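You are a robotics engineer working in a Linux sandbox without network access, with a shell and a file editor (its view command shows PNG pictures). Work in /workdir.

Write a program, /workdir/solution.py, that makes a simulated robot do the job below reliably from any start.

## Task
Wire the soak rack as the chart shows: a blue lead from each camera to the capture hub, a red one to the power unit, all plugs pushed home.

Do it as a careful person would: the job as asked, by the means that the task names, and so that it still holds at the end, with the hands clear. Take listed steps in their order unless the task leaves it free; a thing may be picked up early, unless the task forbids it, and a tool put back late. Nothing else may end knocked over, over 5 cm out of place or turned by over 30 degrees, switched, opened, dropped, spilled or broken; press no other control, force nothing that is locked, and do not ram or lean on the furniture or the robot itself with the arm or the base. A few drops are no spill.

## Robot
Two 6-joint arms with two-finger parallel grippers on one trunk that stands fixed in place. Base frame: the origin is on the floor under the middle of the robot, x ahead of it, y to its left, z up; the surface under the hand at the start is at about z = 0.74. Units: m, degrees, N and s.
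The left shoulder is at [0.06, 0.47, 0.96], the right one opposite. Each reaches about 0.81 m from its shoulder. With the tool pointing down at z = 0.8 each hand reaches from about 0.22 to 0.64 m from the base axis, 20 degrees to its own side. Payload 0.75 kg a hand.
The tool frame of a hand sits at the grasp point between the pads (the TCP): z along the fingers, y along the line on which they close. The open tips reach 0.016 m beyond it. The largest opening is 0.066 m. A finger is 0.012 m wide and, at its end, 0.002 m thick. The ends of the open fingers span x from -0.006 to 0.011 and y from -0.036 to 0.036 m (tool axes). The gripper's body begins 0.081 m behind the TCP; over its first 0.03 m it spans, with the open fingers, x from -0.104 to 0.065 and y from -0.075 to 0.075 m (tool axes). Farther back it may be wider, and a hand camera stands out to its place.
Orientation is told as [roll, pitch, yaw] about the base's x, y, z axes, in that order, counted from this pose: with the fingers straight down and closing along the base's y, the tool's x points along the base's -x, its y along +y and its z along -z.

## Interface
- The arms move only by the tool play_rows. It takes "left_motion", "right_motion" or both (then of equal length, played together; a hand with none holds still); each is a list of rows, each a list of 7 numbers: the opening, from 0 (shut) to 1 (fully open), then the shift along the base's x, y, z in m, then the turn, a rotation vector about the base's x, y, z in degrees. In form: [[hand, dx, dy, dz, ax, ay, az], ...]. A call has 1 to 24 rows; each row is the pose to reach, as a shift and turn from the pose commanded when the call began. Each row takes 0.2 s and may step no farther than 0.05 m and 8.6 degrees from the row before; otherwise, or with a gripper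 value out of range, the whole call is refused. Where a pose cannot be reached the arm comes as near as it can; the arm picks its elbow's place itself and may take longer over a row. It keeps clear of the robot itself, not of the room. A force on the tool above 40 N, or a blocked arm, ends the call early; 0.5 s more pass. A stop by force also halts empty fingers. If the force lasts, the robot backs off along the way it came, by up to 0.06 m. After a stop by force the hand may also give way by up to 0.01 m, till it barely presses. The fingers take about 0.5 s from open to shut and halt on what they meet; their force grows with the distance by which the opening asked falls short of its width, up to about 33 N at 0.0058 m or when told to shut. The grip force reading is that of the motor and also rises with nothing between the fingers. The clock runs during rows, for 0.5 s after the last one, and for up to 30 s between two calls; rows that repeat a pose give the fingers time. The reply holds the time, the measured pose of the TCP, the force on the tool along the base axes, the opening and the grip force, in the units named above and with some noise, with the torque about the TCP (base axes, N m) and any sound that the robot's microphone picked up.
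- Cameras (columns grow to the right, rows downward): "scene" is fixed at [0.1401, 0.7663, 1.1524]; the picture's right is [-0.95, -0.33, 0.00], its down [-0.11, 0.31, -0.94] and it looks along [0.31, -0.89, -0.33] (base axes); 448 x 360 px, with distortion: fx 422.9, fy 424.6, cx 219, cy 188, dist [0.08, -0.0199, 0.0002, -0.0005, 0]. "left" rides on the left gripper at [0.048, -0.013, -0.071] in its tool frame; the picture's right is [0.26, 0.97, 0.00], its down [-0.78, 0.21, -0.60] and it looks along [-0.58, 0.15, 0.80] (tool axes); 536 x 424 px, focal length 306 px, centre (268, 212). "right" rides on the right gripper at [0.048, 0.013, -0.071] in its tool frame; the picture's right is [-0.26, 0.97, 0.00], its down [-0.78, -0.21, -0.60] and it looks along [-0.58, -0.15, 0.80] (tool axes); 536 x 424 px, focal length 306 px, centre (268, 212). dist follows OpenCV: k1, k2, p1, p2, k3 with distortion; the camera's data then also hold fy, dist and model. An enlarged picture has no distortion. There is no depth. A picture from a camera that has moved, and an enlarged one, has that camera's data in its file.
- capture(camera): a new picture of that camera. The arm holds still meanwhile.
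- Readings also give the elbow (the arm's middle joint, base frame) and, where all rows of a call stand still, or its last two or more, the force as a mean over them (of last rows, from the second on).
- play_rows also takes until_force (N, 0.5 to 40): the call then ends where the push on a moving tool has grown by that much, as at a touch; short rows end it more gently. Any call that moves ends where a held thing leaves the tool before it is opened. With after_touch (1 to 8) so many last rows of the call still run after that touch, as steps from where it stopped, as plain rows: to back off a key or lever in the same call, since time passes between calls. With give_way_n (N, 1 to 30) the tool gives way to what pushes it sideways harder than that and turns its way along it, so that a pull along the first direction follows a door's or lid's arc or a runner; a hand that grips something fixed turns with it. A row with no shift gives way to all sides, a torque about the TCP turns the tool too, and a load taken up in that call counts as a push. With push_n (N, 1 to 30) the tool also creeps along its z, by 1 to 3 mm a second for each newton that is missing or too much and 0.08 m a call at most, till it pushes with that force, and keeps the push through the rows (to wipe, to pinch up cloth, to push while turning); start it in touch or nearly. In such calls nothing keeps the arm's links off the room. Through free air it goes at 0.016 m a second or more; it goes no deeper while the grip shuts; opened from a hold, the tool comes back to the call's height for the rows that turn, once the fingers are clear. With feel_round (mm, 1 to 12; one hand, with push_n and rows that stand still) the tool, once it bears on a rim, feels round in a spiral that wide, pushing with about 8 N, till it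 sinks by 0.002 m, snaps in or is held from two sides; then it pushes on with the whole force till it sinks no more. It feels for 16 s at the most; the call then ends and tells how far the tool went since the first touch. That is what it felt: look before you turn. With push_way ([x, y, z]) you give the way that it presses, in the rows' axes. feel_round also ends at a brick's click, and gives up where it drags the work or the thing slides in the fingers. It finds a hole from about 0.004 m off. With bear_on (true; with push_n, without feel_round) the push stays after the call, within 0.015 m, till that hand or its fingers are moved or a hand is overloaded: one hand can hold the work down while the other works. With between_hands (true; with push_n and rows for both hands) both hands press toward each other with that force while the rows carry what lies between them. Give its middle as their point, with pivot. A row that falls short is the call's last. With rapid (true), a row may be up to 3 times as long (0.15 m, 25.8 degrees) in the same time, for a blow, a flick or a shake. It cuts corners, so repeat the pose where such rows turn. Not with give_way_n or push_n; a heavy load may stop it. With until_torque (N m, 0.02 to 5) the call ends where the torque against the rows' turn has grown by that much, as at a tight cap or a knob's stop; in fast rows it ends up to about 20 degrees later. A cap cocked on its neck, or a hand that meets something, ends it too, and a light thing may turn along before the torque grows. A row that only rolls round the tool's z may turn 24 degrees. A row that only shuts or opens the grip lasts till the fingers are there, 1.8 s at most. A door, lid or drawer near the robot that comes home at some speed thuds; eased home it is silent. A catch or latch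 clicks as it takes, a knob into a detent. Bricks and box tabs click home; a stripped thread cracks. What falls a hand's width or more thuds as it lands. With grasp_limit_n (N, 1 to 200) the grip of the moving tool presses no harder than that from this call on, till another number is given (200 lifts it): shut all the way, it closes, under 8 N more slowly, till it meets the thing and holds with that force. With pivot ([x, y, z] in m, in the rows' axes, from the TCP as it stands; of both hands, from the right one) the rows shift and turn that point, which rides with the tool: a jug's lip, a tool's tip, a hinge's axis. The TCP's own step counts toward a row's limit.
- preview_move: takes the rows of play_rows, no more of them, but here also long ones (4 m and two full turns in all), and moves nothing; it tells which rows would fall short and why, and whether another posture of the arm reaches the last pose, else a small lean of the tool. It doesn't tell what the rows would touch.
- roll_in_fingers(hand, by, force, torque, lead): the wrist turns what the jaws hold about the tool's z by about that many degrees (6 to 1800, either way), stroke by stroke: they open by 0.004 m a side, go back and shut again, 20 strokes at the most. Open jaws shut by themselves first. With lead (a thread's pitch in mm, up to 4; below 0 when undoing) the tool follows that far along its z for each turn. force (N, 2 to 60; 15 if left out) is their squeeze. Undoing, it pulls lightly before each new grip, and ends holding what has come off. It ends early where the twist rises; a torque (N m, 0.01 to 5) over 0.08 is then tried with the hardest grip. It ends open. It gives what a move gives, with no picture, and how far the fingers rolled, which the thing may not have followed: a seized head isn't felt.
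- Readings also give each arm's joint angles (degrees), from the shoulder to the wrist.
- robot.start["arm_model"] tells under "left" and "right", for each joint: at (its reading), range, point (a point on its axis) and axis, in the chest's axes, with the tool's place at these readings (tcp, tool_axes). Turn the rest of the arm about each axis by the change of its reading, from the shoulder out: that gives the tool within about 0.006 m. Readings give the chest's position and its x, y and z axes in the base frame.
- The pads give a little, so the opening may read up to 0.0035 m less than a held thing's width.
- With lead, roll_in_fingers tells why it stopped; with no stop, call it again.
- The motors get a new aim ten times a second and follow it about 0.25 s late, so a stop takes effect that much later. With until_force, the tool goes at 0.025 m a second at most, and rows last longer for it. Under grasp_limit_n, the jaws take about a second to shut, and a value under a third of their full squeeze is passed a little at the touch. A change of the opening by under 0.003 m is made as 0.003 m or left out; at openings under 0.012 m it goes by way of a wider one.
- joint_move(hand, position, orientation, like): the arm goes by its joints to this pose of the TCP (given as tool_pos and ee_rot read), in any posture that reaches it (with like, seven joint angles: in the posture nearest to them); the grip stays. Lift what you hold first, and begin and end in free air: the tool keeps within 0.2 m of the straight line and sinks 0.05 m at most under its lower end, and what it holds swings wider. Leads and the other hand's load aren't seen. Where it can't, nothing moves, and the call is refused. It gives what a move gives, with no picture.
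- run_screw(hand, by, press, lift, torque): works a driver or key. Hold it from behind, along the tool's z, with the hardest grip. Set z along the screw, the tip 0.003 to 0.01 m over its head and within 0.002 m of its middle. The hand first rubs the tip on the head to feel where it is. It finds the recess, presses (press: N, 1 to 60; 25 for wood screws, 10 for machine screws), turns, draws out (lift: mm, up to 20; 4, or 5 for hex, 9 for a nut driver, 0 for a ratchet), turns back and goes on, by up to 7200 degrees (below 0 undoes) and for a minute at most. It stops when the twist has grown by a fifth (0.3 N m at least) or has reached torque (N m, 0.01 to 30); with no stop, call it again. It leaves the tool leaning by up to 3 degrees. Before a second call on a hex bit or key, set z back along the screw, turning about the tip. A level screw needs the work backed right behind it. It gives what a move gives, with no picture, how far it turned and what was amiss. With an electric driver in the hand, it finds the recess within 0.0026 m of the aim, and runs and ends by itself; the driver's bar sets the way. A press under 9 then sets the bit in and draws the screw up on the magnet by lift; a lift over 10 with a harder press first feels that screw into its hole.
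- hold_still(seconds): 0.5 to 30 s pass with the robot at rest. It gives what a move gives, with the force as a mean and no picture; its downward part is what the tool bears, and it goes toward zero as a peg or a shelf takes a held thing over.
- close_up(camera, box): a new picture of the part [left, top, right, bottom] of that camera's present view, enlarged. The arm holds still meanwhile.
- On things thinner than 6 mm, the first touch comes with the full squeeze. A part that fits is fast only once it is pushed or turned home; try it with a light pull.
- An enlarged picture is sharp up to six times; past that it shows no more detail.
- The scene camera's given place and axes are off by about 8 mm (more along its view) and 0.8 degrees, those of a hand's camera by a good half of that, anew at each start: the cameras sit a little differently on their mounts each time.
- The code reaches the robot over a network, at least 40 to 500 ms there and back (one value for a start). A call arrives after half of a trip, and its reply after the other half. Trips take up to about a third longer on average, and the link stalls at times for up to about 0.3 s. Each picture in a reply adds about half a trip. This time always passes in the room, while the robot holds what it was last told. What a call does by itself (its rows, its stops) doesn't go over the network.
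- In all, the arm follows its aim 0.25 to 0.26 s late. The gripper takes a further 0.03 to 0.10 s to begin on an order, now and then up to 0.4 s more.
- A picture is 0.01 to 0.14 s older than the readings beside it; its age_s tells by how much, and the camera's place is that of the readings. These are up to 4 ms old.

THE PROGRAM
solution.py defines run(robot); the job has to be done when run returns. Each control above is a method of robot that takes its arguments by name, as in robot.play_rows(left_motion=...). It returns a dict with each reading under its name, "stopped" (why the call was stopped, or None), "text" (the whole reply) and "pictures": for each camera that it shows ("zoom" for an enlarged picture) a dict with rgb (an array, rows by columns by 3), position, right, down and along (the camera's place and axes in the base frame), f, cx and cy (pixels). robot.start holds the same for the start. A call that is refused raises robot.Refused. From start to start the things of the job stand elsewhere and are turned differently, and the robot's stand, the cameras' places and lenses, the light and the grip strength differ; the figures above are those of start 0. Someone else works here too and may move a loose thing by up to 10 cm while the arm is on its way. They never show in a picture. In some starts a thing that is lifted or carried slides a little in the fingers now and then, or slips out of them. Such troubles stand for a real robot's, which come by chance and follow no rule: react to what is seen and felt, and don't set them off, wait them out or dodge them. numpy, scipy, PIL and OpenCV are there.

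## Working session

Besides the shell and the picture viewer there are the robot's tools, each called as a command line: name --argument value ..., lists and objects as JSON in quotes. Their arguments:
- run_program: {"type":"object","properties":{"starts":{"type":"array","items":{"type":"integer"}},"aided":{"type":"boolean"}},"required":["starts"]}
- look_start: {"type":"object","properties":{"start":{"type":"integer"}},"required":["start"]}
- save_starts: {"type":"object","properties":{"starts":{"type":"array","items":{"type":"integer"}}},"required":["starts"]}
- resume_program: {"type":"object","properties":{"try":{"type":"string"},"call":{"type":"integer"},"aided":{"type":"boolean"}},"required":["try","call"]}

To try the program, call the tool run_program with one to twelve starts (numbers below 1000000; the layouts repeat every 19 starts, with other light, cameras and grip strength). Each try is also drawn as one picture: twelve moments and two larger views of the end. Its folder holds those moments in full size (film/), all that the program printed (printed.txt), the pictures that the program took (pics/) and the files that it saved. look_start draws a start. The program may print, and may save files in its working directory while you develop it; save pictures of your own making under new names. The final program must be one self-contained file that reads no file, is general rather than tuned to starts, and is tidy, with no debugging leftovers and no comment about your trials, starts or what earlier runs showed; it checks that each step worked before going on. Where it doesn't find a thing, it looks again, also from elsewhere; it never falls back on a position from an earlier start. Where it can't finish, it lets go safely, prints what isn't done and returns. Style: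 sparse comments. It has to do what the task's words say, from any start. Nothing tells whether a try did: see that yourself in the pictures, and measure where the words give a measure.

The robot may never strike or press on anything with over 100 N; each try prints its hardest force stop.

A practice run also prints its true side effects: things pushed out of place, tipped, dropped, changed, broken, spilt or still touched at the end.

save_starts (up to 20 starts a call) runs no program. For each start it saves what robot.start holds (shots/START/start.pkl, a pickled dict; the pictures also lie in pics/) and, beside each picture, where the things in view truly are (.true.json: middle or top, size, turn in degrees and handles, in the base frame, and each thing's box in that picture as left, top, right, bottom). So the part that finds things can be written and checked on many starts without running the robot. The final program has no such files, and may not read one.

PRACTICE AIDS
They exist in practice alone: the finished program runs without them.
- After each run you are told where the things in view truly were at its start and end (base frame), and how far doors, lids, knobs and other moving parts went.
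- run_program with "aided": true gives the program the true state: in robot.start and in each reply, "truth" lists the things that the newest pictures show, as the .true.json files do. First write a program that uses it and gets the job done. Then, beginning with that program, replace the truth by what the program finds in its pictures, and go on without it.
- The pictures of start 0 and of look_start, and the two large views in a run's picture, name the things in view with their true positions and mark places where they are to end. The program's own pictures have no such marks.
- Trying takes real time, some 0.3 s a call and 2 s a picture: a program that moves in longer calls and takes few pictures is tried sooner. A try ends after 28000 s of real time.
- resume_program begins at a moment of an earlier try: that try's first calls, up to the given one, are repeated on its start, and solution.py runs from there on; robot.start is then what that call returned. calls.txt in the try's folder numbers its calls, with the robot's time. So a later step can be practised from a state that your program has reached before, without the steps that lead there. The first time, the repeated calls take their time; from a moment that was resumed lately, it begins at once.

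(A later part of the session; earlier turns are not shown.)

View /workdir/v/a.png

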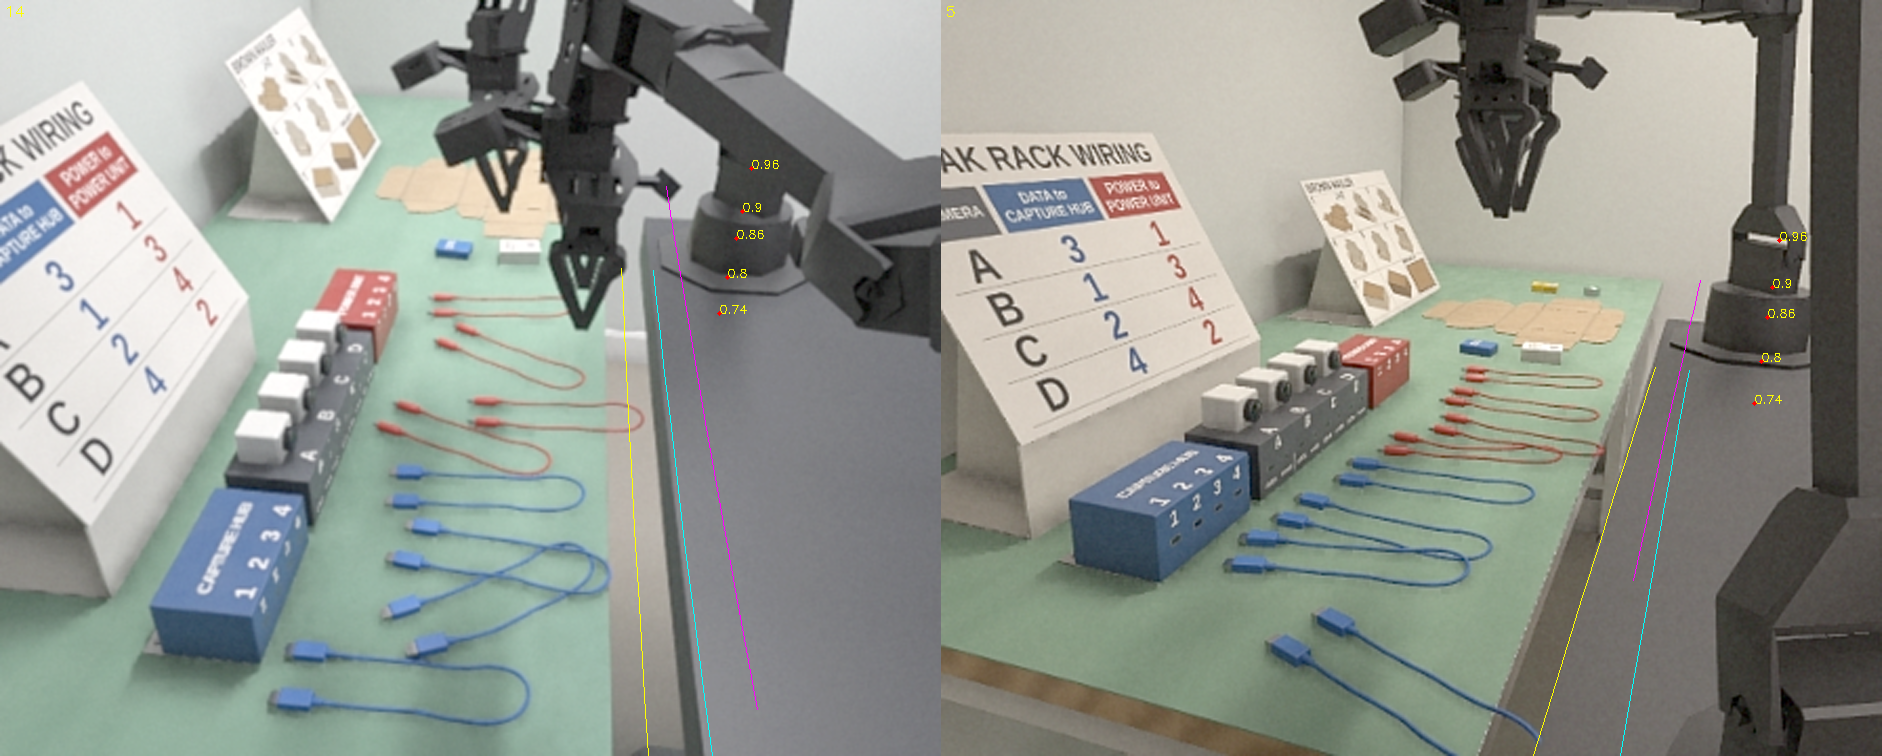

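```bash
cd /workdir && ls && wc -l src/*.py dev/*.py && cat src/p6_plan.py
```

```text
dev
lay.py
mk.sh
mont.py
pics
runs
shots
solution.py
src
start0
v
   120 src/p1_geometry.py
   186 src/p2_bench.py
   152 src/p3_model.py
   237 src/p4_plugs.py
   181 src/p5_arm.py
   180 src/p6_plan.py
   385 src/p7_job.py
    43 dev/ba0.py
    50 dev/base0.py
     9 dev/c1.py
    11 dev/c2.py
    20 dev/c3.py
    21 dev/dbg.py
    18 dev/e1.py
    22 dev/e2.py
    18 dev/e3.py
    14 dev/e4.py
    33 dev/e5.py
    25 dev/e6.py
    66 dev/e7.py
    21 dev/fr0.py
    30 dev/fr1.py
    18 dev/geo.py
    58 dev/kin0.py
    99 dev/lab.py
    41 dev/lib.py
    13 dev/m1.py
    18 dev/m2.py
    43 dev/m3.py
    13 dev/mksten.py
    17 dev/mos.py
    13 dev/pushes.py
    13 dev/sheet.py
    10 dev/show.py
     6 dev/split.py
    32 dev/sten0.py
    24 dev/t1.py
    54 dev/t10.py
    22 dev/t11.py
    21 dev/t12.py
    15 dev/t13.py
    51 dev/t2.py
    16 dev/t3.py
    19 dev/t4.py
    11 dev/t5.py
    21 dev/t6.py
    15 dev/t7.py
    10 dev/t8.py
    14 dev/t9.py
    15 dev/tex0.py
  2544 total
# Planning

GRIP_AT = -0.0145
PITCHES = (-22, -18, -26, -15, -30, -34, -38, -42)
SPAN = 0.33


class Plug:
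    def __init__(self, colour, T):
        self.colour, self.T = colour, T
        self.mate = self.socket = self.name = None
        self.seated = False
        self.failures = 0

    def hull(self):
        return apply(self.T, np.vstack(PARTS[self.colour][:2])[::7] * [1, 1.3, 1.4])


def shifted(T, x=0.0, y=0.0, z=0.0):
    return moved(T, np.array([x, y, z]))


def upright(T, roll=0):
    """A plug's pose with another roll."""
    return pose(euler(roll, -np.degrees(np.arcsin(T[2, 0])), heading(T)), T[:3, 3])


def grasp_pose(T, pitch, along=GRIP_AT, turn=0, roll=0):
    """Takes a plug by its sides, with the fingertips level with its underside."""
    R = euler(roll, 0, heading(T)) @ tool([0, 0, 0], pitch, turn)[:3, :3]
    tip = apply(T, [along, 0, 0])
    floor = 0.0008 + 0.014 * abs(np.sin(np.radians(roll)))
    tip = tip + euler(roll, 0, heading(T))[:, 2] * max(-0.0052, floor - tip[2])
    tip[2] += 0.0053 * abs(np.sin(np.radians(pitch)))
    return pose(R, tip - R @ FINGERTIP)


def best_seat(arm, plug, held):
    """Ease and tool pose with the plug home; a round plug may go in with the hand leaning."""
    seats = []
    for roll in (0, 12, 24) if plug.colour == "red" else (0,):
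        seat = plug.socket @ pose(euler(-arm.sign * roll, 0, 0)) @ inverse(held)
        seats.append((min(arm.ease(seat), 14) - 0.05 * roll, seat))
    return max(seats, key=lambda seat: seat[0])


def plan_direct(arms, plug, T):
    """The arm and pitch that take a plug from this pose to its socket, if any."""
    best, plan = 4, None
    for arm, pitch in itertools.product(arms, PITCHES):
        grasp = grasp_pose(T, pitch)
        penalty = 0.15 * abs(pitch - PITCHES[0])
        if 14 - penalty > best and abs(heading(T)) < 100 and arm.ease(grasp) > best + penalty:
            ease = min(arm.ease(grasp), best_seat(arm, plug, inverse(grasp) @ upright(T))[0])
            if ease - penalty > best:
                best, plan = ease - penalty, (arm, pitch)
    return plan


def free_places(arms, plug, clutter, yaws=(0, 25, -25)):
    """Places to lay a plug, free and near ones first, from where it can go on even if it swings."""
    clear = cv2.distanceTransform((clutter < 0.5).astype(np.uint8), cv2.DIST_L2, 5) * 0.001
    here, places = middle(plug.T), []
    for x, y, yaw in itertools.product(np.arange(-0.06, -0.2, -0.015), np.arange(-0.36, 0.37, 0.012), yaws):
        T = lying(plug.colour, x, y, yaw)
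        if plug.mate.seated and norm(T[:3, 3] - plug.mate.T[:3, 3]) > SPAN:
            continue
        cells = (PLAN_CORNER - apply(T, [[-0.026, 0, 0], [-0.014, 0, 0], [0.004, 0, 0]])[:, :2]) * 1000
        crowding = max(0, 0.022 - clear[tuple(cells.astype(int).T)].min())
        places.append((20 * crowding + norm(middle(T) - here) + 0.001 * abs(yaw), x, y, yaw))
    for swings in ((0, 35, -35), (0,)):
        for _, x, y, yaw in sorted(places):
            if abs(yaw) > 80 or all(plan_direct(arms, plug, lying(plug.colour, x, y, yaw + swing))
                                    for swing in swings):
                yield lying(plug.colour, x, y, yaw)


def plan_relay(arms, plug, clutter):
    """The arm, pitch, turn of the hand and free place that bring a plug into better reach."""
    grasps = [(arm, pitch, turn) for turn in (0, 180) for pitch in (-20, -10, -30, 0, -40, 12)
              for arm in arms if abs(wrap(heading(plug.T) + turn)) < 100
              and arm.ease(grasp_pose(plug.T, pitch, turn=turn)) > 4]
    for turn, yaws in ((0, (0, 25, -25)), (180, (85, -85))):
        options = [grasp[:2] for grasp in grasps if grasp[2] == turn]
        for T in free_places(arms, plug, clutter, yaws) if options else ():
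            for arm, pitch in options:
                if arm.ease(grasp_pose(T, pitch, turn=turn)) > 4:
                    return arm, pitch, turn, T
    raise Failed("it lies out of reach")


def pair_up(plugs):
    """Untouched leads lie folded, with their two plugs side by side."""
    def cost(a, b):
        x, y, _ = apply(inverse(a.T), b.T[:3, 3])
        turn = wrap(heading(a.T) - heading(b.T))
        return np.log1p((x / 0.006) ** 2 + ((abs(y) - 0.048) / 0.004) ** 2 + (turn / 8) ** 2)

    def pairings(rest):
        if not rest:
            yield []
        for other in rest[1:]:
            for more in pairings([plug for plug in rest[1:] if plug is not other]):
                yield [(rest[0], other), *more]

    leads = min(pairings(plugs), key=lambda leads: sum(cost(a, b) + cost(b, a) for a, b in leads))
    for a, b in leads:
        a.mate, b.mate = b, a
    return leads


def assign(arms, leads, colour, ports):
    """Gives each lead a camera, so that few plugs change hands and none goes far."""
    box = {"blue": "hub", "red": "power unit"}[colour]

    def give(lead, camera):
        ends = ((bay_y(camera, colour), f"camera {camera}"),
                (port_y(colour, ports[camera]), f"{box} port {ports[camera]}"))
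        for plug, (y, name) in zip(lead, ends):
            plug.socket, plug.name = pose(None, [0, y, SOCKET_Z]), f"{colour} plug for {name}"
        return sum((plug.T[1, 3] - plug.socket[1, 3]) ** 2
                   + (plan_direct(arms, plug, plug.T) is None) for plug in lead)

    options = {(k, camera): min(((give(ends, camera), ends) for ends in (lead, lead[::-1])),
                                key=lambda option: option[0])
               for k, lead in enumerate(leads) for camera in CAMERAS}
    order = min(itertools.permutations(CAMERAS),
                key=lambda order: sum(options[key][0] for key in enumerate(order)))
    for k, camera in enumerate(order):
        give(options[k, camera][1], camera)


def work_order(leads):
    """The plugs lead by lead, so that few finished cables come to lie over loose plugs."""
    def harm(lead, other):
        low, high = sorted(plug.socket[1, 3] for plug in lead)
        return sum((low - 0.02 < y < high + 0.02)
                   + 2 * (x > -0.06 and min(abs(y - low), abs(y - high)) < 0.025)
                   for x, y in (plug.T[:2, 3] for plug in other))

    leads, order = list(leads), []
    while leads:
        lead = min(leads, key=lambda lead: sum(harm(lead, other) - harm(other, lead) for other in leads))
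        leads.remove(lead)
        order += sorted(lead, key=lambda plug: abs(plug.T[1, 3] - plug.socket[1, 3]))
    return order


def coloured(view):
    return np.maximum(tint(view.smooth, "blue"), tint(view.smooth, "red")) > 0.09


def clutter_map(views, plug):
    """Plan of the table that marks all but the bare mat and this plug; later views count most."""
    clutter = np.zeros(PLAN_SIZE[::-1], np.float32)
    for view in views:
        free = unhidden(view, view.fingers)
        marked = plan_view(view, free * coloured(view) * unhidden(view, [plug.hull()]))
        clutter = np.where(plan_view(view, free) > 0.9, marked, clutter)
    return clutter


def choose_grip(view, plug):
    """Where along a plug and how wide the fingers come down clear of other leads, and how clear."""
    own = [apply(plug.T, part * [1.03, 1.1, 1.15] + [0.0005, 0, 0]) for part in PARTS[plug.colour][:2]]
    foreign = coloured(view) * unhidden(view, own + view.fingers)
    R = euler(0, 0, heading(plug.T))
    origin = plug.T[:3, 3] + R @ [-0.05, -0.04, -0.001]
    flat = view.flatten(foreign, origin, R[:, 1] / 2000, R[:, 0] / 2000, (161, 161))
    clear = cv2.distanceTransform((flat < 0.5).astype(np.uint8), cv2.DIST_L2, 5) / 2000
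    x, y = np.mgrid[:161, :161] / 2000 - np.array([0.05, 0.04])[:, None, None]
    half, options = SIZES[plug.colour][0] / 2, []
    for along, gap in itertools.product(np.arange(-0.012, -0.0241, -0.001), (0.007, 0.005, 0.0035)):
        swept = (np.abs(x - along) < 0.0055) & (np.abs(y) > half + 0.001) & (np.abs(y) < half + gap + 0.0025)
        room = clear[swept].min() - 0.01 * (clear[swept] == 0).mean()
        options.append((min(room, 0.005) - 0.15 * abs(along - GRIP_AT) + 0.3 * gap,
                        along, 2 * (half + gap), room))
    return max(options)[1:]
```

```bash
cd /workdir && cat src/p7_job.py
```

```text
# The job

CALIBRATION_POSES = (((-0.13, 0.12, 0.13), -15, -35, 0), ((-0.10, 0.15, 0.10), -20, 0, 20),
                     ((-0.11, 0.20, 0.12), -10, -10, -25), ((-0.10, 0.22, 0.10), -5, 35, 0))
SURVEY_PLACES = ((-0.07, 0.30), (-0.19, 0.30), (-0.19, 0.08), (-0.07, 0.08))
CARRY_Z = 0.065
OFFSETS = ((0, 0), (0, 0), (0, 1.2), (0, -1.2), (1.2, 0), (-1.2, 0))


class Job:
    def __init__(self, robot):
        self.arms = [Arm(robot, side) for side in ("left", "right")]
        self.busy = None
        self.plugs = []
        self.carried = None
        self.views = []

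    def park(self, arm):
        arm.grip = 1.0
        place = apply(arm.model.base(), [0.32, 0.42 * arm.sign, 0.98])
        arm.go(shifted(arm.T, z=max(0, 0.11 - arm.T[2, 3])), tool(place))

    def call_on(self, arm):
        if self.busy not in (None, arm):
            self.park(self.busy)
        self.busy = arm

    # Looking

    def calibrate(self, arm):
        self.call_on(arm)
        for x, y in ((0.38, 0.15), (0.32, 0.22), (0.42, 0.08), (0.30, 0.10)):
            arm.go(tool([x, y * arm.sign, 0.93]))
            picture = arm.robot.capture(camera=arm.side)["pictures"][arm.side]
            if arm.model.find_bench(picture, arm.q):
                break
        else:
            raise Failed("the rack was not found")
        arm.look()
        for place, pitch, yaw, roll in CALIBRATION_POSES:
            goal = tool(np.multiply(place, [1, arm.sign, 1]), pitch, yaw * arm.sign, roll * arm.sign)
            if arm.ease(goal) > 2:
                arm.go(goal)
                arm.look()
        if len(arm.model.sightings) < 3:
            raise Failed("the labels on the rack were not made out")

    def read_wiring(self):
        """The hub's and the power unit's port for each camera."""
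        columns = {}
        for (pitch, y), arm in itertools.product(((-32, 0.10), (-40, 0.16)), self.arms[::-1]):
            for yaw in (15, 3, 27):
                goal = tool([-0.13, y * arm.sign, 0.22], pitch, -yaw * arm.sign)
                if arm.ease(goal) > 2:
                    self.call_on(arm)
                    arm.go(goal)
                    for column, reading in read_chart(arm.look()).items():
                        columns[column] = max(reading, columns.get(column, reading))
                if len(columns) == 3 and min(columns.values())[0] > 0.86:
                    log('chart', columns)  #D
                    return {colour: dict(zip(columns["camera"][1], map(int, columns[colour][1])))
                            for colour in SIZES}
        raise Failed("the chart could not be read")

    def overlook(self, arm, point, distance, yaw=0):
        """A picture of a point from as steeply above as the arm can manage."""
        for turn, pitch in itertools.product((np.clip(yaw, -40, 40), -25 * arm.sign), range(6, -45, -6)):
            goal = tool(point, pitch, turn) @ pose(None, [0, 0, -distance])
            if arm.ease(goal) > 5:
                self.call_on(arm)
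                arm.grip = 1.0
                arm.go(shifted(arm.T, z=max(0, min(0.09, goal[2, 3]) - arm.T[2, 3])), goal)
                self.views = self.views[-30:] + [arm.look()]
                return self.views[-1]
        return None

    def survey(self, aside=0.0):
        views = []
        for arm in sorted(self.arms, key=lambda arm: arm is not self.busy):
            for x, y in SURVEY_PLACES:
                views.append(self.overlook(arm, [x + aside / 2, (y + aside) * arm.sign, 0], 0.19))
                if views[-1]: keep('survey', views[-1])  #D
        return [view for view in views if view]

    def finds(self, views, colour):
        hulls = [plug.hull() for plug in self.plugs if plug.seated]
        return distinct([find for view in views for find in find_plugs(view, colour, hulls)])

    def find_leads(self):
        views = []
        for aside in (0.0, 0.04, -0.04):
            views += self.survey(aside)
            found = {colour: self.finds(views, colour) for colour in SIZES}
            log('found', {c: np.array([f[1] for f in found[c]]) for c in found})  #D
            if all(len(finds) >= 8 and finds[7][1] > 0.7 for finds in found.values()):
                break
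        if min(map(len, found.values())) < 8:
            raise Failed("not all the plugs were found")
        return {colour: pair_up([Plug(colour, T) for T, _ in finds[:8]])
                for colour, finds in found.items()}

    def track(self, views):
        """Updates the loose plugs from the views; returns those that were found."""
        found = []
        for colour in SIZES:
            loose = [plug for plug in self.plugs if plug.colour == colour and not plug.seated]
            finds = self.finds(views, colour)
            costs = np.full((len(loose), len(finds) + len(loose)), 9.0)
            for i, plug in enumerate(loose):
                for j, (T, share) in enumerate(finds):
                    way = norm(middle(T) - middle(plug.T)) + 0.0003 * abs(wrap(heading(T) - heading(plug.T)))
                    costs[i, j] = np.sqrt(way + 0.002) + 0.6 * (1 - share)
                in_view = any(sample(np.pad(unhidden(view, view.fingers), 1), view.project(plug.hull())[None] + 1).min() > 0.5
                              for view in views)
                costs[i, len(finds) + i] = 0.6 if in_view else 0.36
            for i, j in zip(*linear_sum_assignment(costs)):
                if j < len(finds):
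                    if norm(loose[i].T[:3, 3] - finds[j][0][:3, 3]) > 0.006: log('  moved', loose[i].name, fmt(loose[i].T), fmt(finds[j][0]), round(finds[j][1], 2))  #D
                    loose[i].T = finds[j][0]
                    found.append(loose[i])
        return found

    def inspect(self, arm, plug):
        """Finds a loose plug afresh; returns a close view of it."""
        for aside in (0.0, 0.04, None):
            for looker in sorted(self.arms, key=lambda other: other is not arm):
                view = self.overlook(looker, middle(plug.T), 0.10, heading(plug.T))
                if view:
                    break
            if view: keep('over', view)  #D
            if view and (plug in self.track([view]) or plug.T[2, 3] > 0.02):
                close = looker.zoom(middle(plug.T), 2.5)
                rolls = (0, 30, -30, 60, -60, 90) if plug.colour == "blue" else (0,)
                guesses = [varied(plug.T, z=z, roll=roll) for z in (0, 0.004) for roll in rolls]
                T, share = best_fit(close, plug.colour, guesses, [0.004, 0.004, 0.002, 0.2, 0.1, 0.1],
                                    close.fingers)
                keep('close', close, colour=plug.colour, T=T); log('  close', fmt(T), round(share, 2))  #D
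                if share > 0.5:
                    plug.T = T
                    return close
            if aside is not None:
                self.track(self.survey(aside))
        raise Failed("it was not found")

    def is_home(self, arm, plug):
        """Looks whether a plug sits right home in its socket."""
        view = arm.zoom(middle(plug.socket), 2.5)
        T, share = best_fit(view, plug.colour, [shifted(plug.socket, x=x) for x in (0, -0.004, -0.008)],
                            [0.004, 0.001, 0.0003, 0.03, 0.01, 0.05], view.fingers)
        keep('home', view, colour=plug.colour, T=T); log('  home', fmt(inverse(plug.socket) @ T), round(share, 2))  #D
        if share > 0.45:
            plug.T = T
        return share > 0.45 and T[0, 3] > -0.0012

    # Handling

    def check_grip(self, arm, plug):
        if abs(arm.reading("opening") + 0.0013 - SIZES[plug.colour][0]) > 0.0015:
            raise Failed(f"the fingers closed to {1000 * arm.reading('opening'):.0f} mm")

    def pick(self, arm, plug, pitch, turn, close):
        """Takes a plug and draws it back from under any cable; returns its pose in the hand."""
        along, opening, room = choose_grip(close, plug)
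        log('  grip', round(along * 1e3), round(opening * 1e3), round(room * 1e3, 1))  #D
        self.call_on(arm)
        grasp = grasp_pose(plug.T, pitch, along, turn)
        arm.grip = opening / FULL_OPENING
        arm.go(shifted(grasp, z=0.08), shifted(grasp, z=0.028))
        arm.look()
        view = arm.zoom(middle(plug.T))
        T, share = best_fit(view, plug.colour, [plug.T], [0.002, 0.002, 0.001, 0.1, 0.05, 0.05], view.fingers)
        keep('hover', view, colour=plug.colour, T=T); log('  hover', fmt(inverse(plug.T) @ T), round(share, 2))  #D
        if share < 0.45:
            raise Failed("it is no longer where it was")
        plug.T = T
        roll = np.clip(roll_of(T), -30, 30) * (plug.colour == "blue" and abs(roll_of(T)) > 12)
        grasp = grasp_pose(T, pitch, along, turn, roll)
        arm.go(shifted(grasp, z=0.014), pace=0.008)
        arm.settle(shifted(grasp, z=0.014), 0.0015, 2)
        arm.go(grasp, pace=0.005)
        arm.settle(grasp, 0.001, 2)
        log('  at', mm(twist(grasp, arm.T)), roll)  #D
        held = pose(grasp[:3, :3].T @ upright(T, roll)[:3, :3], (inverse(arm.T) @ T)[:3, 3] * [1, 0, 1])
        self.carried = plug, held
        arm.set_opening(0)
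        arm.slacken()
        self.check_grip(arm, plug)
        back = -T[:3, 0] * [1, 1, 0] * (0.03 if room < 0.02 or T[0, 3] > -0.06 else 0)
        arm.go(moved(grasp, back + [0, 0, 0.004]), moved(grasp, back + [0, 0, 0.035]), pace=0.012)
        return held

    def measure(self, arm, plug, held):
        """Finds how a plug sits in the fingers."""
        self.check_grip(arm, plug)
        hand = arm.look().tool
        view = arm.zoom(middle(hand @ held))
        guesses = [varied(hand @ held, x, z, 0, pitch) for x, z, pitch in
                   itertools.product((0, -0.005, 0.005), (0, -0.003, 0.003), (0, 12, -12, 24, -24))]
        T, share = best_fit(view, plug.colour, guesses, [0.003, 0.001, 0.003, 0.02, 0.15, 0.015],
                            view.fingers[:1])
        keep('held', view, colour=plug.colour, T=T); log('  held', fmt(inverse(hand @ held) @ T), round(share, 2), 'labels', arm.view.labels, 'play', np.degrees(arm.model.play), 'tip in plug', apply(inverse(T) @ hand, FINGERTIP) * 1e3)  #D
        if share < 0.55:
            raise Failed("it could not be made out in the fingers")
        self.carried = plug, inverse(hand) @ T
        return self.carried[1]

    def line_up(self, arm, plug, held):
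        """Brings a plug in front of its socket; returns its pose in the hand and the tool's seat."""
        seat = best_seat(arm, plug, held)[1]
        for _ in range(4):
            arm.go(shifted(seat, x=-METAL - 0.022), pace=0.012)
            arm.lean([1, 0, 0])
            arm.go(shifted(seat, x=-METAL - 0.016), pace=0.004, steady=True)
            held = self.measure(arm, plug, held)
            ease, seat = best_seat(arm, plug, held)
            if ease < 1 or apply(seat, FINGERTIP)[0] > -0.007:
                raise Failed("it sits badly in the fingers")
            error = twist(seat, arm.T)
            log('  lined', mm(error), round(ease))  #D
            if norm(error[1:3]) < 0.004 and norm(error[3:]) < 0.06:
                break
        return held, seat

    def insert(self, arm, plug, held):
        above = shifted(best_seat(arm, plug, held)[1], z=CARRY_Z - SOCKET_Z)
        arm.go(shifted(arm.T, z=max(0, CARRY_Z - (arm.T @ held)[2, 3])), shifted(above, x=-0.06),
               shifted(above, x=-0.036), pace=0.02)
        for dy, dz in OFFSETS:
            self.check_grip(arm, plug)
            held, seat = self.line_up(arm, plug, held)
            if self.push_home(arm, held, shifted(seat, -METAL, dy / 1000, dz / 1000)):
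                return
        raise Failed("it did not go into its socket")

    def push_home(self, arm, held, mouth):
        def tip():
            return apply(arm.T @ held, [METAL, 0, 0]) - apply(mouth @ held, [METAL, 0, 0])

        for depth in (-0.011, -0.007, -0.004, -0.0015, 0.001, 0.003):
            arm.go(shifted(mouth, x=depth), pace=0.003, steady=True)
            log('    step', tip() * 1e3, arm.reading('ft_force'))  #D
        arm.snapped, way = False, arm.way
        # The harder the push, the less is spent on friction, which counts toward the force limit.
        for force, lean in ((3, 1), (6.5, 1), (10, 0.7), (14, 0.4), (17, 0.2), (20, 0), (23, 0)):
            goal = moved(mouth, tip() + [0.0025, 0, 0])
            arm.way = way * lean
            arm.press(goal, force, apply(goal @ held, [METAL, 0, 0]))
            log('    push', force, tip() * 1e3, mm(twist(goal, arm.T))[3:], arm.reading('ft_force'), arm.snapped)  #D
            if (arm.snapped or force >= 10 and tip()[0] < 0.004 or tip()[0] > METAL + 0.004
                    or norm(arm.reading("ft_force")) > 36):
                break
        depth = tip()[0]
        arm.trim = np.zeros(6)
        arm.slacken()
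        return depth > METAL - (0.003 if arm.snapped else 0.0005)

    def let_go(self, arm, plug):
        arm.set_opening(max(arm.reading("opening"), SIZES[plug.colour][0]) + 0.008)
        self.carried = None
        start = arm.T
        arm.go(start @ pose(None, [0, 0, -0.025]), pace=0.008)
        arm.grip = 0.7
        arm.go(start @ pose(None, [0, 0, -0.06]), pace=0.015)

    def put_down(self, arm, plug, held, T):
        goal = shifted(T @ inverse(held), z=0.001)
        goal = shifted(goal, z=max(0, 0.005 - apply(goal, FINGERTIP)[2]))
        above = max(0.02, CARRY_Z - T[2, 3])
        arm.go(shifted(arm.T, z=max(0, goal[2, 3] + above - arm.T[2, 3])), shifted(goal, z=above),
               shifted(goal, z=0.015), pace=0.02)
        arm.go(goal, pace=0.005)
        arm.settle(goal, 0.0015, 2)
        plug.T = T
        self.let_go(arm, plug)

    def advance(self, plug):
        """Plugs a plug in, or else lays it where it can be taken better."""
        nearest = min(self.arms, key=lambda arm: arm.model.stretch(tool(middle(plug.T))))
        arm = (plan_direct(self.arms, plug, plug.T) or [nearest])[0]
        close = self.inspect(arm, plug)
        plan = plan_direct(self.arms, plug, plug.T)
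        log('  plan', plan and (plan[0].side, plan[1]))  #D
        if plan:
            arm, pitch = plan
            self.insert(arm, plug, self.pick(arm, plug, pitch, 0, close))
            self.let_go(arm, plug)
            plug.T = plug.socket
            arm.look()
            plug.seated = self.is_home(arm, plug)
            if not plug.seated:
                raise Failed("it is not right home")
        else:
            arm, _, _, T = plan_relay(self.arms, plug, clutter_map(self.views, plug))
            self.overlook(arm, middle(T), 0.15)
            arm, pitch, turn, T = plan_relay(self.arms, plug, clutter_map(self.views, plug))
            log('  relay', arm.side, pitch, turn, fmt(T))  #D
            self.put_down(arm, plug, self.pick(arm, plug, pitch, turn, close), T)

    def lay_aside(self, arm, plug, held):
        """Lays a held plug on a free place."""
        x, _, z = middle(arm.T @ held)
        back = shifted(arm.T, x=min(0, -0.075 - x))
        arm.go(back, shifted(back, z=max(0, CARRY_Z - z)), pace=0.012)
        plug.T = arm.T @ held
        for T in free_places(self.arms, plug, clutter_map(self.views + [arm.look()], plug)):
            for tilt in (0, 10, -10, 20, -20):
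                if arm.ease(varied(T, pitch=tilt) @ inverse(held)) > 2:
                    return self.put_down(arm, plug, held, varied(T, z=0.0003 * abs(tilt), pitch=tilt))
        self.put_down(arm, plug, held, lying(plug.colour, *middle(plug.T)[:2], heading(plug.T)))

    def recover(self):
        """Lays down whatever is held and lifts the hand clear."""
        arm = self.busy
        for _ in range(3):
            try:
                if self.carried:
                    plug, held = self.carried
                    T = arm.T @ held
                    if T[2, 3] > 0.014 and arm.reading("opening") > 0.004:
                        self.lay_aside(arm, plug, held)
                    else:
                        plug.T = lying(plug.colour, *middle(T)[:2], heading(T))
                        self.let_go(arm, plug)
                arm.go(shifted(arm.T, x=-0.005, z=max(0, 0.09 - arm.T[2, 3])), pace=0.015)
                return
            except Failed as trouble:
                print("While letting go:", trouble)
        self.carried = None
        arm.set_opening(0.03)

    def wire(self, plug):
        for _ in range(4):
            if plug.seated:
                return
            log('==', plug.name, fmt(plug.T), 't', self.busy.reply['time'], 'pic', len(OUT))  #D
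            try:
                self.advance(plug)
            except Failed as trouble:
                print(f"Trying the {plug.name} again: {trouble}")
                log('  FAILED', trouble)  #D
                self.recover()
                count_failure()  #D

    def review(self):
        """Looks at every plug that has been pushed home."""
        for plug in sorted(self.plugs, key=lambda plug: plug.socket[1, 3] * self.busy.sign, reverse=True):
            point = middle(plug.socket)
            arm = min(self.arms, key=lambda arm: arm.model.stretch(tool(point)))
            if plug.seated and self.overlook(arm, point, 0.08):
                plug.seated = self.is_home(arm, plug)

    def do(self):
        for arm in self.arms:
            self.park(arm)
        for arm in self.arms:
            self.calibrate(arm)
        wiring = self.read_wiring()
        leads = self.find_leads()
        for colour in SIZES:
            assign(self.arms, leads[colour], colour, wiring[colour])
        self.plugs = work_order(leads["blue"] + leads["red"])
        for p in self.plugs: log(p.name, fmt(p.T), round(p.socket[1, 3], 3))  #D
        for _ in range(3):
            for plug in self.plugs:
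                self.wire(plug)
            self.review()
            if all(plug.seated for plug in self.plugs):
                break


def run(robot):
    job = Job(robot)
    try:
        job.do()
    except (Failed, robot.Refused) as trouble:
        print("Stopping:", trouble)
        job.recover()
    except Enough: print('enough')  #D
    finally: dump()  #D
    for v in job.survey(): pass  #D
    dump()  #D
    for arm in job.arms:
        job.park(arm)
    left = [plug.name for plug in job.plugs if not plug.seated] if job.plugs else ["all the wiring"]
    print("Not done: " + ", ".join(left) if left else "All the plugs are home.")
```

```bash
cd /workdir && cat src/p5_arm.py src/p3_model.py
```

```text
# Moving an arm

FULL_OPENING = 0.066
STIFFNESS = 1.3 * np.array([43, 265, 227, 78, 37, 10.4])
UNITS = np.array([1, 1, 1] + [180 / np.pi] * 3)
FINGERTIP = np.array([0.003, 0, 0.016])
FINGER = np.array([[x, y, z] for z, xs, ys in ((0.0168, (-0.0035, 0.0095), (0.0, 0.0035)),
                                               (-0.055, (-0.017, 0.021), (0.006, 0.033)))
                   for x in xs for y in ys])
HAND = np.array([[x, y, -0.081] for x in np.linspace(-0.104, 0.065, 7) for y in (-0.075, 0, 0.075)]
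                + [(corner + [0, 0.014, 0]) * [1.2, side, 1] for side in (1, -1)
                   for corner in np.vstack(np.linspace(FINGER[:4], FINGER[4:], 5))])
BOXES = np.array([[[0, -0.32, 0], [0.09, 0.32, BOX_TOP]], [[0.015, -0.135, 0], [0.09, 0.135, 0.112]]])


class Failed(Exception):
    """A step did not work."""


def tool(place, pitch=0, yaw=0, roll=0):
    """A tool pose; a pitch below zero leans the fingers forward."""
    return pose(euler(roll, 0, yaw) @ euler(0, pitch, 0) @ DOWN, place)


class Arm:
    """Drives the soft joints to poses in the bench frame, allowing for sag and friction."""

    def __init__(self, robot, side):
        self.robot, self.side = robot, side
        self.sign = 1 if side == "left" else -1
        self.model = Model(robot.start, side)
        self.grip = 1.0
        self.snapped = False
        self.note(robot.start)
        self.rest, self.aim = self.q.copy(), self.q.copy()
        self.way, self.load, self.trim = np.zeros((3, 6))
        self.bias = -self.lag(self.q, self.way)

    def note(self, reply):
        self.reply = reply
        read = pose(euler(*self.reading("ee_rot")) @ DOWN, self.reading("tool_pos"))
        self.q, _ = self.model.solve(read, np.radians(self.reading("joint angles"))[JOINTS],
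                                     self.model.read)
        self.snapped |= any(line.startswith("heard") and ("snap" in line or "click" in line)
                            for line in reply["text"].splitlines())

    def reading(self, name):
        return self.reply[f"{self.side}_{name}"]

    @property
    def T(self):
        return self.model.true(self.q)[0]

    def lag(self, q, way):
        """How far the joints trail their aims when they move that way."""
        shoulder, elbow, wrist = self.model.loads(*self.model.chain(q))
        friction = np.array([0.07, 0.1 * shoulder, 0.42, 0.18, 0.2, 0.22])
        return np.radians(way * friction + [0, -0.25 * shoulder, -0.4 * elbow, 0, 1.5 * wrist, 0])

    def ease(self, goal):
        """Degrees by which a pose stays clear of joint limits, full stretch and a straight wrist."""
        if self.model.stretch(goal) > 0.605:
            return -90
        points = apply(goal, HAND)[:, None]
        if ((points > BOXES[:, 0]) & (points < BOXES[:, 1] + 0.004)).all(2).any():
            return -90
        q, error = self.model.solve(goal, self.rest, self.model.true)
        d = np.degrees(q)
        room = np.degrees(np.abs(self.model.limits - q[:, None])).min()
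        return -90 if error > 1e-4 else min(room, (d[2] - 20) / 2, d[4] * np.cos(q[3]))

    def play(self, aims):
        """Sends aims for the joints as rows, with more put in wherever a row would be too long."""
        rows = [self.aim]
        for aim in aims:
            step = twist(self.model.read(aim)[0], self.model.read(rows[-1])[0])
            count = int(max(norm(step[:3]) / 0.045, norm(step[3:]) / 0.125)) + 1
            rows.extend(np.linspace(rows[-1], aim, count + 1)[1:])
        for k in range(1, len(rows), 24):
            first = self.model.read(self.aim)[0]
            motion = [[self.grip, *(twist(self.model.read(row)[0], first) * UNITS).tolist()]
                      for row in rows[k:k + 24]]
            self.note(self.robot.play_rows(**{f"{self.side}_motion": motion}))
            self.aim = rows[k:k + 24][-1]
            if 'heard' in self.reply['text']: log('      ', [l for l in self.reply['text'].splitlines() if l.startswith('heard')])  #D
            if self.reply["stopped"]:
                log('      STOP', self.reply['stopped'][:70], fmt(self.T), self.reading('ft_force'))  #D
                self.aim = self.q.copy()
                self.way, self.load, self.trim = np.zeros((3, 6))
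                raise Failed(f"the {self.side} arm {self.reply['stopped']}")

    def route(self, goals, pace):
        """Joint angles for each row of a straight path through the goals, with a soft end."""
        path, times, last = [self.q], [0], self.T
        for goal in goals:
            whole = twist(goal, last)
            count = int(max(norm(whole[:3]) / 0.015, norm(whole[3:]) / 0.06)) + 1
            for share in np.arange(1, count + 1) / count:
                q, error = self.model.solve(moved(last, whole * share), path[-1], self.model.true)
                if error > 0.015:
                    raise Failed(f"a pose is out of the {self.side} arm's reach")
                times.append(times[-1] + max(norm(whole[:3]) / count / pace, 1e-6,
                                             norm(whole[3:]) / count / 0.08,
                                             np.abs(q - path[-1]).max() / 0.1))
                path.append(q)
            last = goal
        count = int(np.ceil(times[-1])) + (3 if times[-1] > 2 else 1)
        speeds = np.minimum(np.minimum(np.arange(1, count + 1) / 2, np.arange(count, 0, -1) / 4), 1)
        at = np.cumsum(speeds) / speeds.sum() * times[-1]
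        return np.array([np.interp(at, times, joint) for joint in np.transpose(path)]).T

    def go(self, *goals, pace=0.03, steady=False):
        """Moves through the goals; steady keeps each joint leaning on its friction as it was."""
        path = self.route(goals, pace)
        far = np.abs(path[-1] - self.q).max() > 0.25
        aims, last = [], self.q
        for k, q in enumerate(path, 1):
            turning = (np.abs(q - last) > 8e-4) & (not steady)
            self.way = np.where(turning, np.sign(q - last), self.way)
            last = np.where(turning, q, last)
            aims.append(q + self.lag(q, self.way) + self.bias + self.trim * (1 - far * k / len(path)))
        self.play(aims + aims[-1:])
        T, J = self.model.true(self.q)
        J = J * np.array([1, 1, 1, 0.2, 0.2, 0.2])[:, None]
        error = twist(goals[-1], T) * [1, 1, 1, 0.2, 0.2, 0.2]
        miss = np.clip(np.linalg.solve(J.T @ J + 0.002 * np.eye(6), J.T @ error), -0.02, 0.02)
        if far:
            self.bias, self.trim = self.bias + 0.15 * miss, 0.3 * miss
        else:
            self.trim = np.clip(self.trim + 0.6 * miss, -0.03, 0.03)

    def settle(self, goal, within, tries=3):
        for _ in range(tries):
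            error = twist(goal, self.T)
            if norm(error[:3]) < within and norm(error[3:]) < 20 * within:
                return
            self.go(goal, pace=0.005)

    def lean(self, direction):
        """Readies the joints' friction for a slow move that way."""
        speeds = np.linalg.lstsq(self.model.true(self.q)[1], [*direction, 0, 0, 0], rcond=None)[0]
        self.way = np.clip(speeds / 0.4, -1, 1)

    def press(self, goal, force, point):
        """Moves toward the goal with the aims set so far beyond it that they bear a force along x."""
        q, _ = self.model.solve(goal, self.q, self.model.true)
        T, J = self.model.true(q)
        push = np.array([force, 0, 0])
        load = J.T @ np.r_[push, np.cross(point - T[:3, 3], push)] / STIFFNESS
        aim = q + self.lag(q, self.way) + self.bias + self.trim + load
        count = int(np.abs(aim - self.aim).max() / 0.015) + 2
        self.play([*np.linspace(self.aim, aim, count + 1)[1:], aim])

    def slacken(self):
        """Takes all load off the hand where it stands."""
        self.way = np.zeros(6)
        self.press(self.T, 0, self.T[:3, 3])

    def set_opening(self, width):
        self.grip = float(min(1, width / FULL_OPENING))
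        self.play([self.aim] * 3)

    def look(self):
        picture = self.robot.capture(camera=self.side)["pictures"][self.side]
        self.view = self.model.view(picture, self.q)
        self.view.tool = self.view.T @ inverse(self.model.lens())
        finger = FINGER + [0, self.reading("opening") / 2, 0]
        self.view.fingers = [apply(self.view.tool, finger * [1, side, 1])
                             for side in (-self.sign, self.sign)]  # the nearer one first
        return self.view

    def zoom(self, point, factor=3):
        """An enlarged picture around a point; look() comes first."""
        half = self.view.size / 2 / factor
        centre = np.clip(self.view.project(point), half, self.view.size - half)
        box = [int(v) for v in (*(centre - half), *(centre + half))]
        view = View(self.robot.close_up(camera=self.side, box=box)["pictures"]["zoom"], self.view.T)
        view.tool, view.fingers = self.view.tool, self.view.fingers
        return view


# Arm model

JOINTS = [0, 1, 3, 4, 5, 6]
MOUNTS = {side: pose(rot(rotvec(np.array([[0.2560 * s, -0.7757, -0.5768],
                                          [0.9667, 0.2054 * s, 0.1529 * s],
                                          [0.0, -0.5968, 0.8024]]))), [0.048, -0.0127 * s, -0.071])
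          for side, s in (("left", 1), ("right", -1))}
# Unknowns: joint offsets, camera mount, the bench's pose, sag of the joints, link lengths.
PRIOR = np.r_[0.025, 0.012, 0.012, 0.06, 0.03, 0.06, [0.005] * 3, [0.008] * 3,
              0.04, 0.04, 0.01, 0.004, 0.004, 0.03, 0.002, 0.002, 0.01, 0.002, 0.002]
PLAY = np.radians([0.05, 0.05, 0.07, 0.12, 0.12, 0.12])


class Model:
    """Kinematics of one arm, as read and as it truly stands in the bench frame."""

    def __init__(self, start, side):
        data = start["arm_model"][side]
        self.at = np.radians(data["at"])[JOINTS]
        self.limits = np.radians(data["range"])[JOINTS]
        self.axes = np.array(data["axis"])[JOINTS]
        self.axes /= norm(self.axes, axis=1, keepdims=True)
        self.points = np.array(data["point"])[JOINTS] + start["chest position"]
        self.tool = pose(rot(rotvec(np.array(data["tool_axes"]).T)),
                         np.add(data["tcp"], start["chest position"]))
        self.mount = MOUNTS[side]
        self.bench = np.eye(4)
        self.unknowns = np.zeros(len(PRIOR))
        self.spread = np.diag(PRIOR ** 2)
        self.play = np.zeros(6)
        self.sightings = []

    def chain(self, q):
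        """The tool's pose in the base frame, with the joints' axes and places."""
        R, t = np.eye(3), np.zeros(3)
        axes, points = np.empty((2, 6, 3))
        for k, (axis, point) in enumerate(zip(self.axes, self.points)):
            axes[k], points[k] = R @ axis, R @ point + t
            R = R @ rot(axis * (q[k] - self.at[k]))
            t = points[k] - R @ point
        return pose(R, t) @ self.tool, axes, points

    def read(self, q):
        T, axes, points = self.chain(q)
        return T, np.r_[np.cross(axes, T[:3, 3] - points).T, axes.T]

    def true(self, q):
        """The tool's pose in the bench frame and its Jacobian."""
        T, axes, points, _, _ = self.corrected(q, self.play)
        return T, np.r_[np.cross(axes, T[:3, 3] - points).T, axes.T]

    @staticmethod
    def loads(T, axes, points):
        """Gravity's torque on the shoulder, the elbow and the wrist."""
        masses = np.array([points[2], points[4], T[:3, 3]]) * [[7], [7], [4]]
        arms = np.cumsum(masses[::-1], 0)[::-1] - points[[1, 2, 4]] * [[18], [11], [4]]
        return arms[:, 0] * axes[[1, 2, 4], 1] - arms[:, 1] * axes[[1, 2, 4], 0]

    def corrected(self, q, play):
        u = self.unknowns
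        loads = self.loads(*self.chain(q))
        q = q + u[:6] + play
        q[[1, 2, 4]] += u[18:21] * loads
        T, axes, points = self.chain(q)
        B = self.base()
        points = apply(B, points)
        links = np.array([points[2] - points[1], points[4] - points[2]])
        links /= norm(links, axis=1, keepdims=True)
        return moved(B @ T, u[21:23] @ links), axes @ B[:3, :3].T, points, loads, links

    def base(self):
        return pose(rot(self.unknowns[15:18]), self.unknowns[12:15]) @ self.bench

    def stretch(self, goal):
        """Distance from the shoulder to the wrist at a pose of the tool."""
        wrist = apply(goal @ inverse(self.tool), self.points[4])
        return norm(wrist - apply(self.base(), self.points[1]))

    def lens(self):
        """The camera's pose in the tool frame."""
        return moved(self.mount, self.unknowns[6:12])

    def camera(self, q, play):
        """The camera's pose, and how it moves with the unknowns and with the joints."""
        T, axes, points, loads, links = self.corrected(q, play)
        C = T @ self.lens()
        J = np.r_[np.cross(axes, C[:3, 3] - points).T, axes.T]
        H = np.zeros((6, len(PRIOR)))
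        H[:, :6] = J
        H[:3, 6:9] = H[3:, 9:12] = T[:3, :3]
        H[:, 12:18] = np.eye(6)
        H[:3, 15:18] = np.cross(np.eye(3), C[:3, 3] - self.unknowns[12:15]).T
        H[:, 18:21] = J[:, [1, 2, 4]] * loads
        H[:3, 21:23] = links.T
        return C, H, J

    def solve(self, goal, q, forward):
        """Joint angles near q for a pose, and the distance and angle left over."""
        for _ in range(25):
            T, J = forward(q)
            error = twist(goal, T) * [1, 1, 1, 0.2, 0.2, 0.2]
            J = J * np.array([1, 1, 1, 0.2, 0.2, 0.2])[:, None]
            step = np.linalg.solve(J.T @ J + 1e-5 * np.eye(6), J.T @ error)
            if norm(error) < 2e-5 or np.abs(step).max() < 1e-5:
                break
            q = q + step * min(1, 0.25 / np.abs(step).max())
            q = np.clip(q, *self.limits.T)
        return q, norm(error)

    def view(self, picture, q, learn=True):
        """The picture with its camera placed in the bench frame, and the count of labels seen."""
        q, _ = self.solve(camera_pose(picture) @ inverse(self.mount), q, self.read)
        C, H, J = self.camera(q, np.zeros(6))
        noise = (J * PLAY ** 2) @ J.T + np.diag([2e-4] * 3 + [5e-4] * 3) ** 2
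        view = View(picture, C)
        view.labels, info, pull = find_labels(view, H @ self.spread @ H.T + noise)
        if learn and view.labels >= (1 if len(self.sightings) > 3 else 6):
            soften = np.linalg.inv(np.eye(6) + info @ noise)
            self.sightings.append((q, view.T, soften @ info, soften @ pull))
            self.calibrate()
            C, _, J = self.camera(q, np.zeros(6))
            self.play = PLAY ** 2 * (J.T @ soften @ (info @ twist(view.T, C) + pull))
        elif learn:
            view.T, self.play = C, np.zeros(6)
        return view

    def calibrate(self):
        for _ in range(4 if len(self.sightings) < 8 else 1):
            normal, right = np.diag(PRIOR ** -2), -self.unknowns / PRIOR ** 2
            for q, seen, info, pull in self.sightings:
                C, H, _ = self.camera(q, np.zeros(6))
                error = twist(seen, C)
                weight = 1 / (1 + error @ info @ error / 60) if len(self.sightings) >= 8 else 1
                normal = normal + weight * H.T @ info @ H
                right = right + weight * H.T @ (info @ error + pull)
            self.spread = np.linalg.inv(normal)
            self.unknowns = self.unknowns + self.spread @ right

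    def find_bench(self, picture, q):
        """Searches a picture for the boxes, wherever they stand ahead."""
        best, found = 0, None
        for x, y in itertools.product((0.54, 0.48, 0.60), sorted(np.arange(-4, 5) * 0.05, key=abs)):
            self.bench = pose(None, [-x, -y, -0.74])
            count = self.view(picture, q, learn=False).labels
            if count > best:
                best, found = count, self.bench
            if best >= 16:
                break
        self.bench = np.eye(4) if found is None else found
        return best >= 8
```

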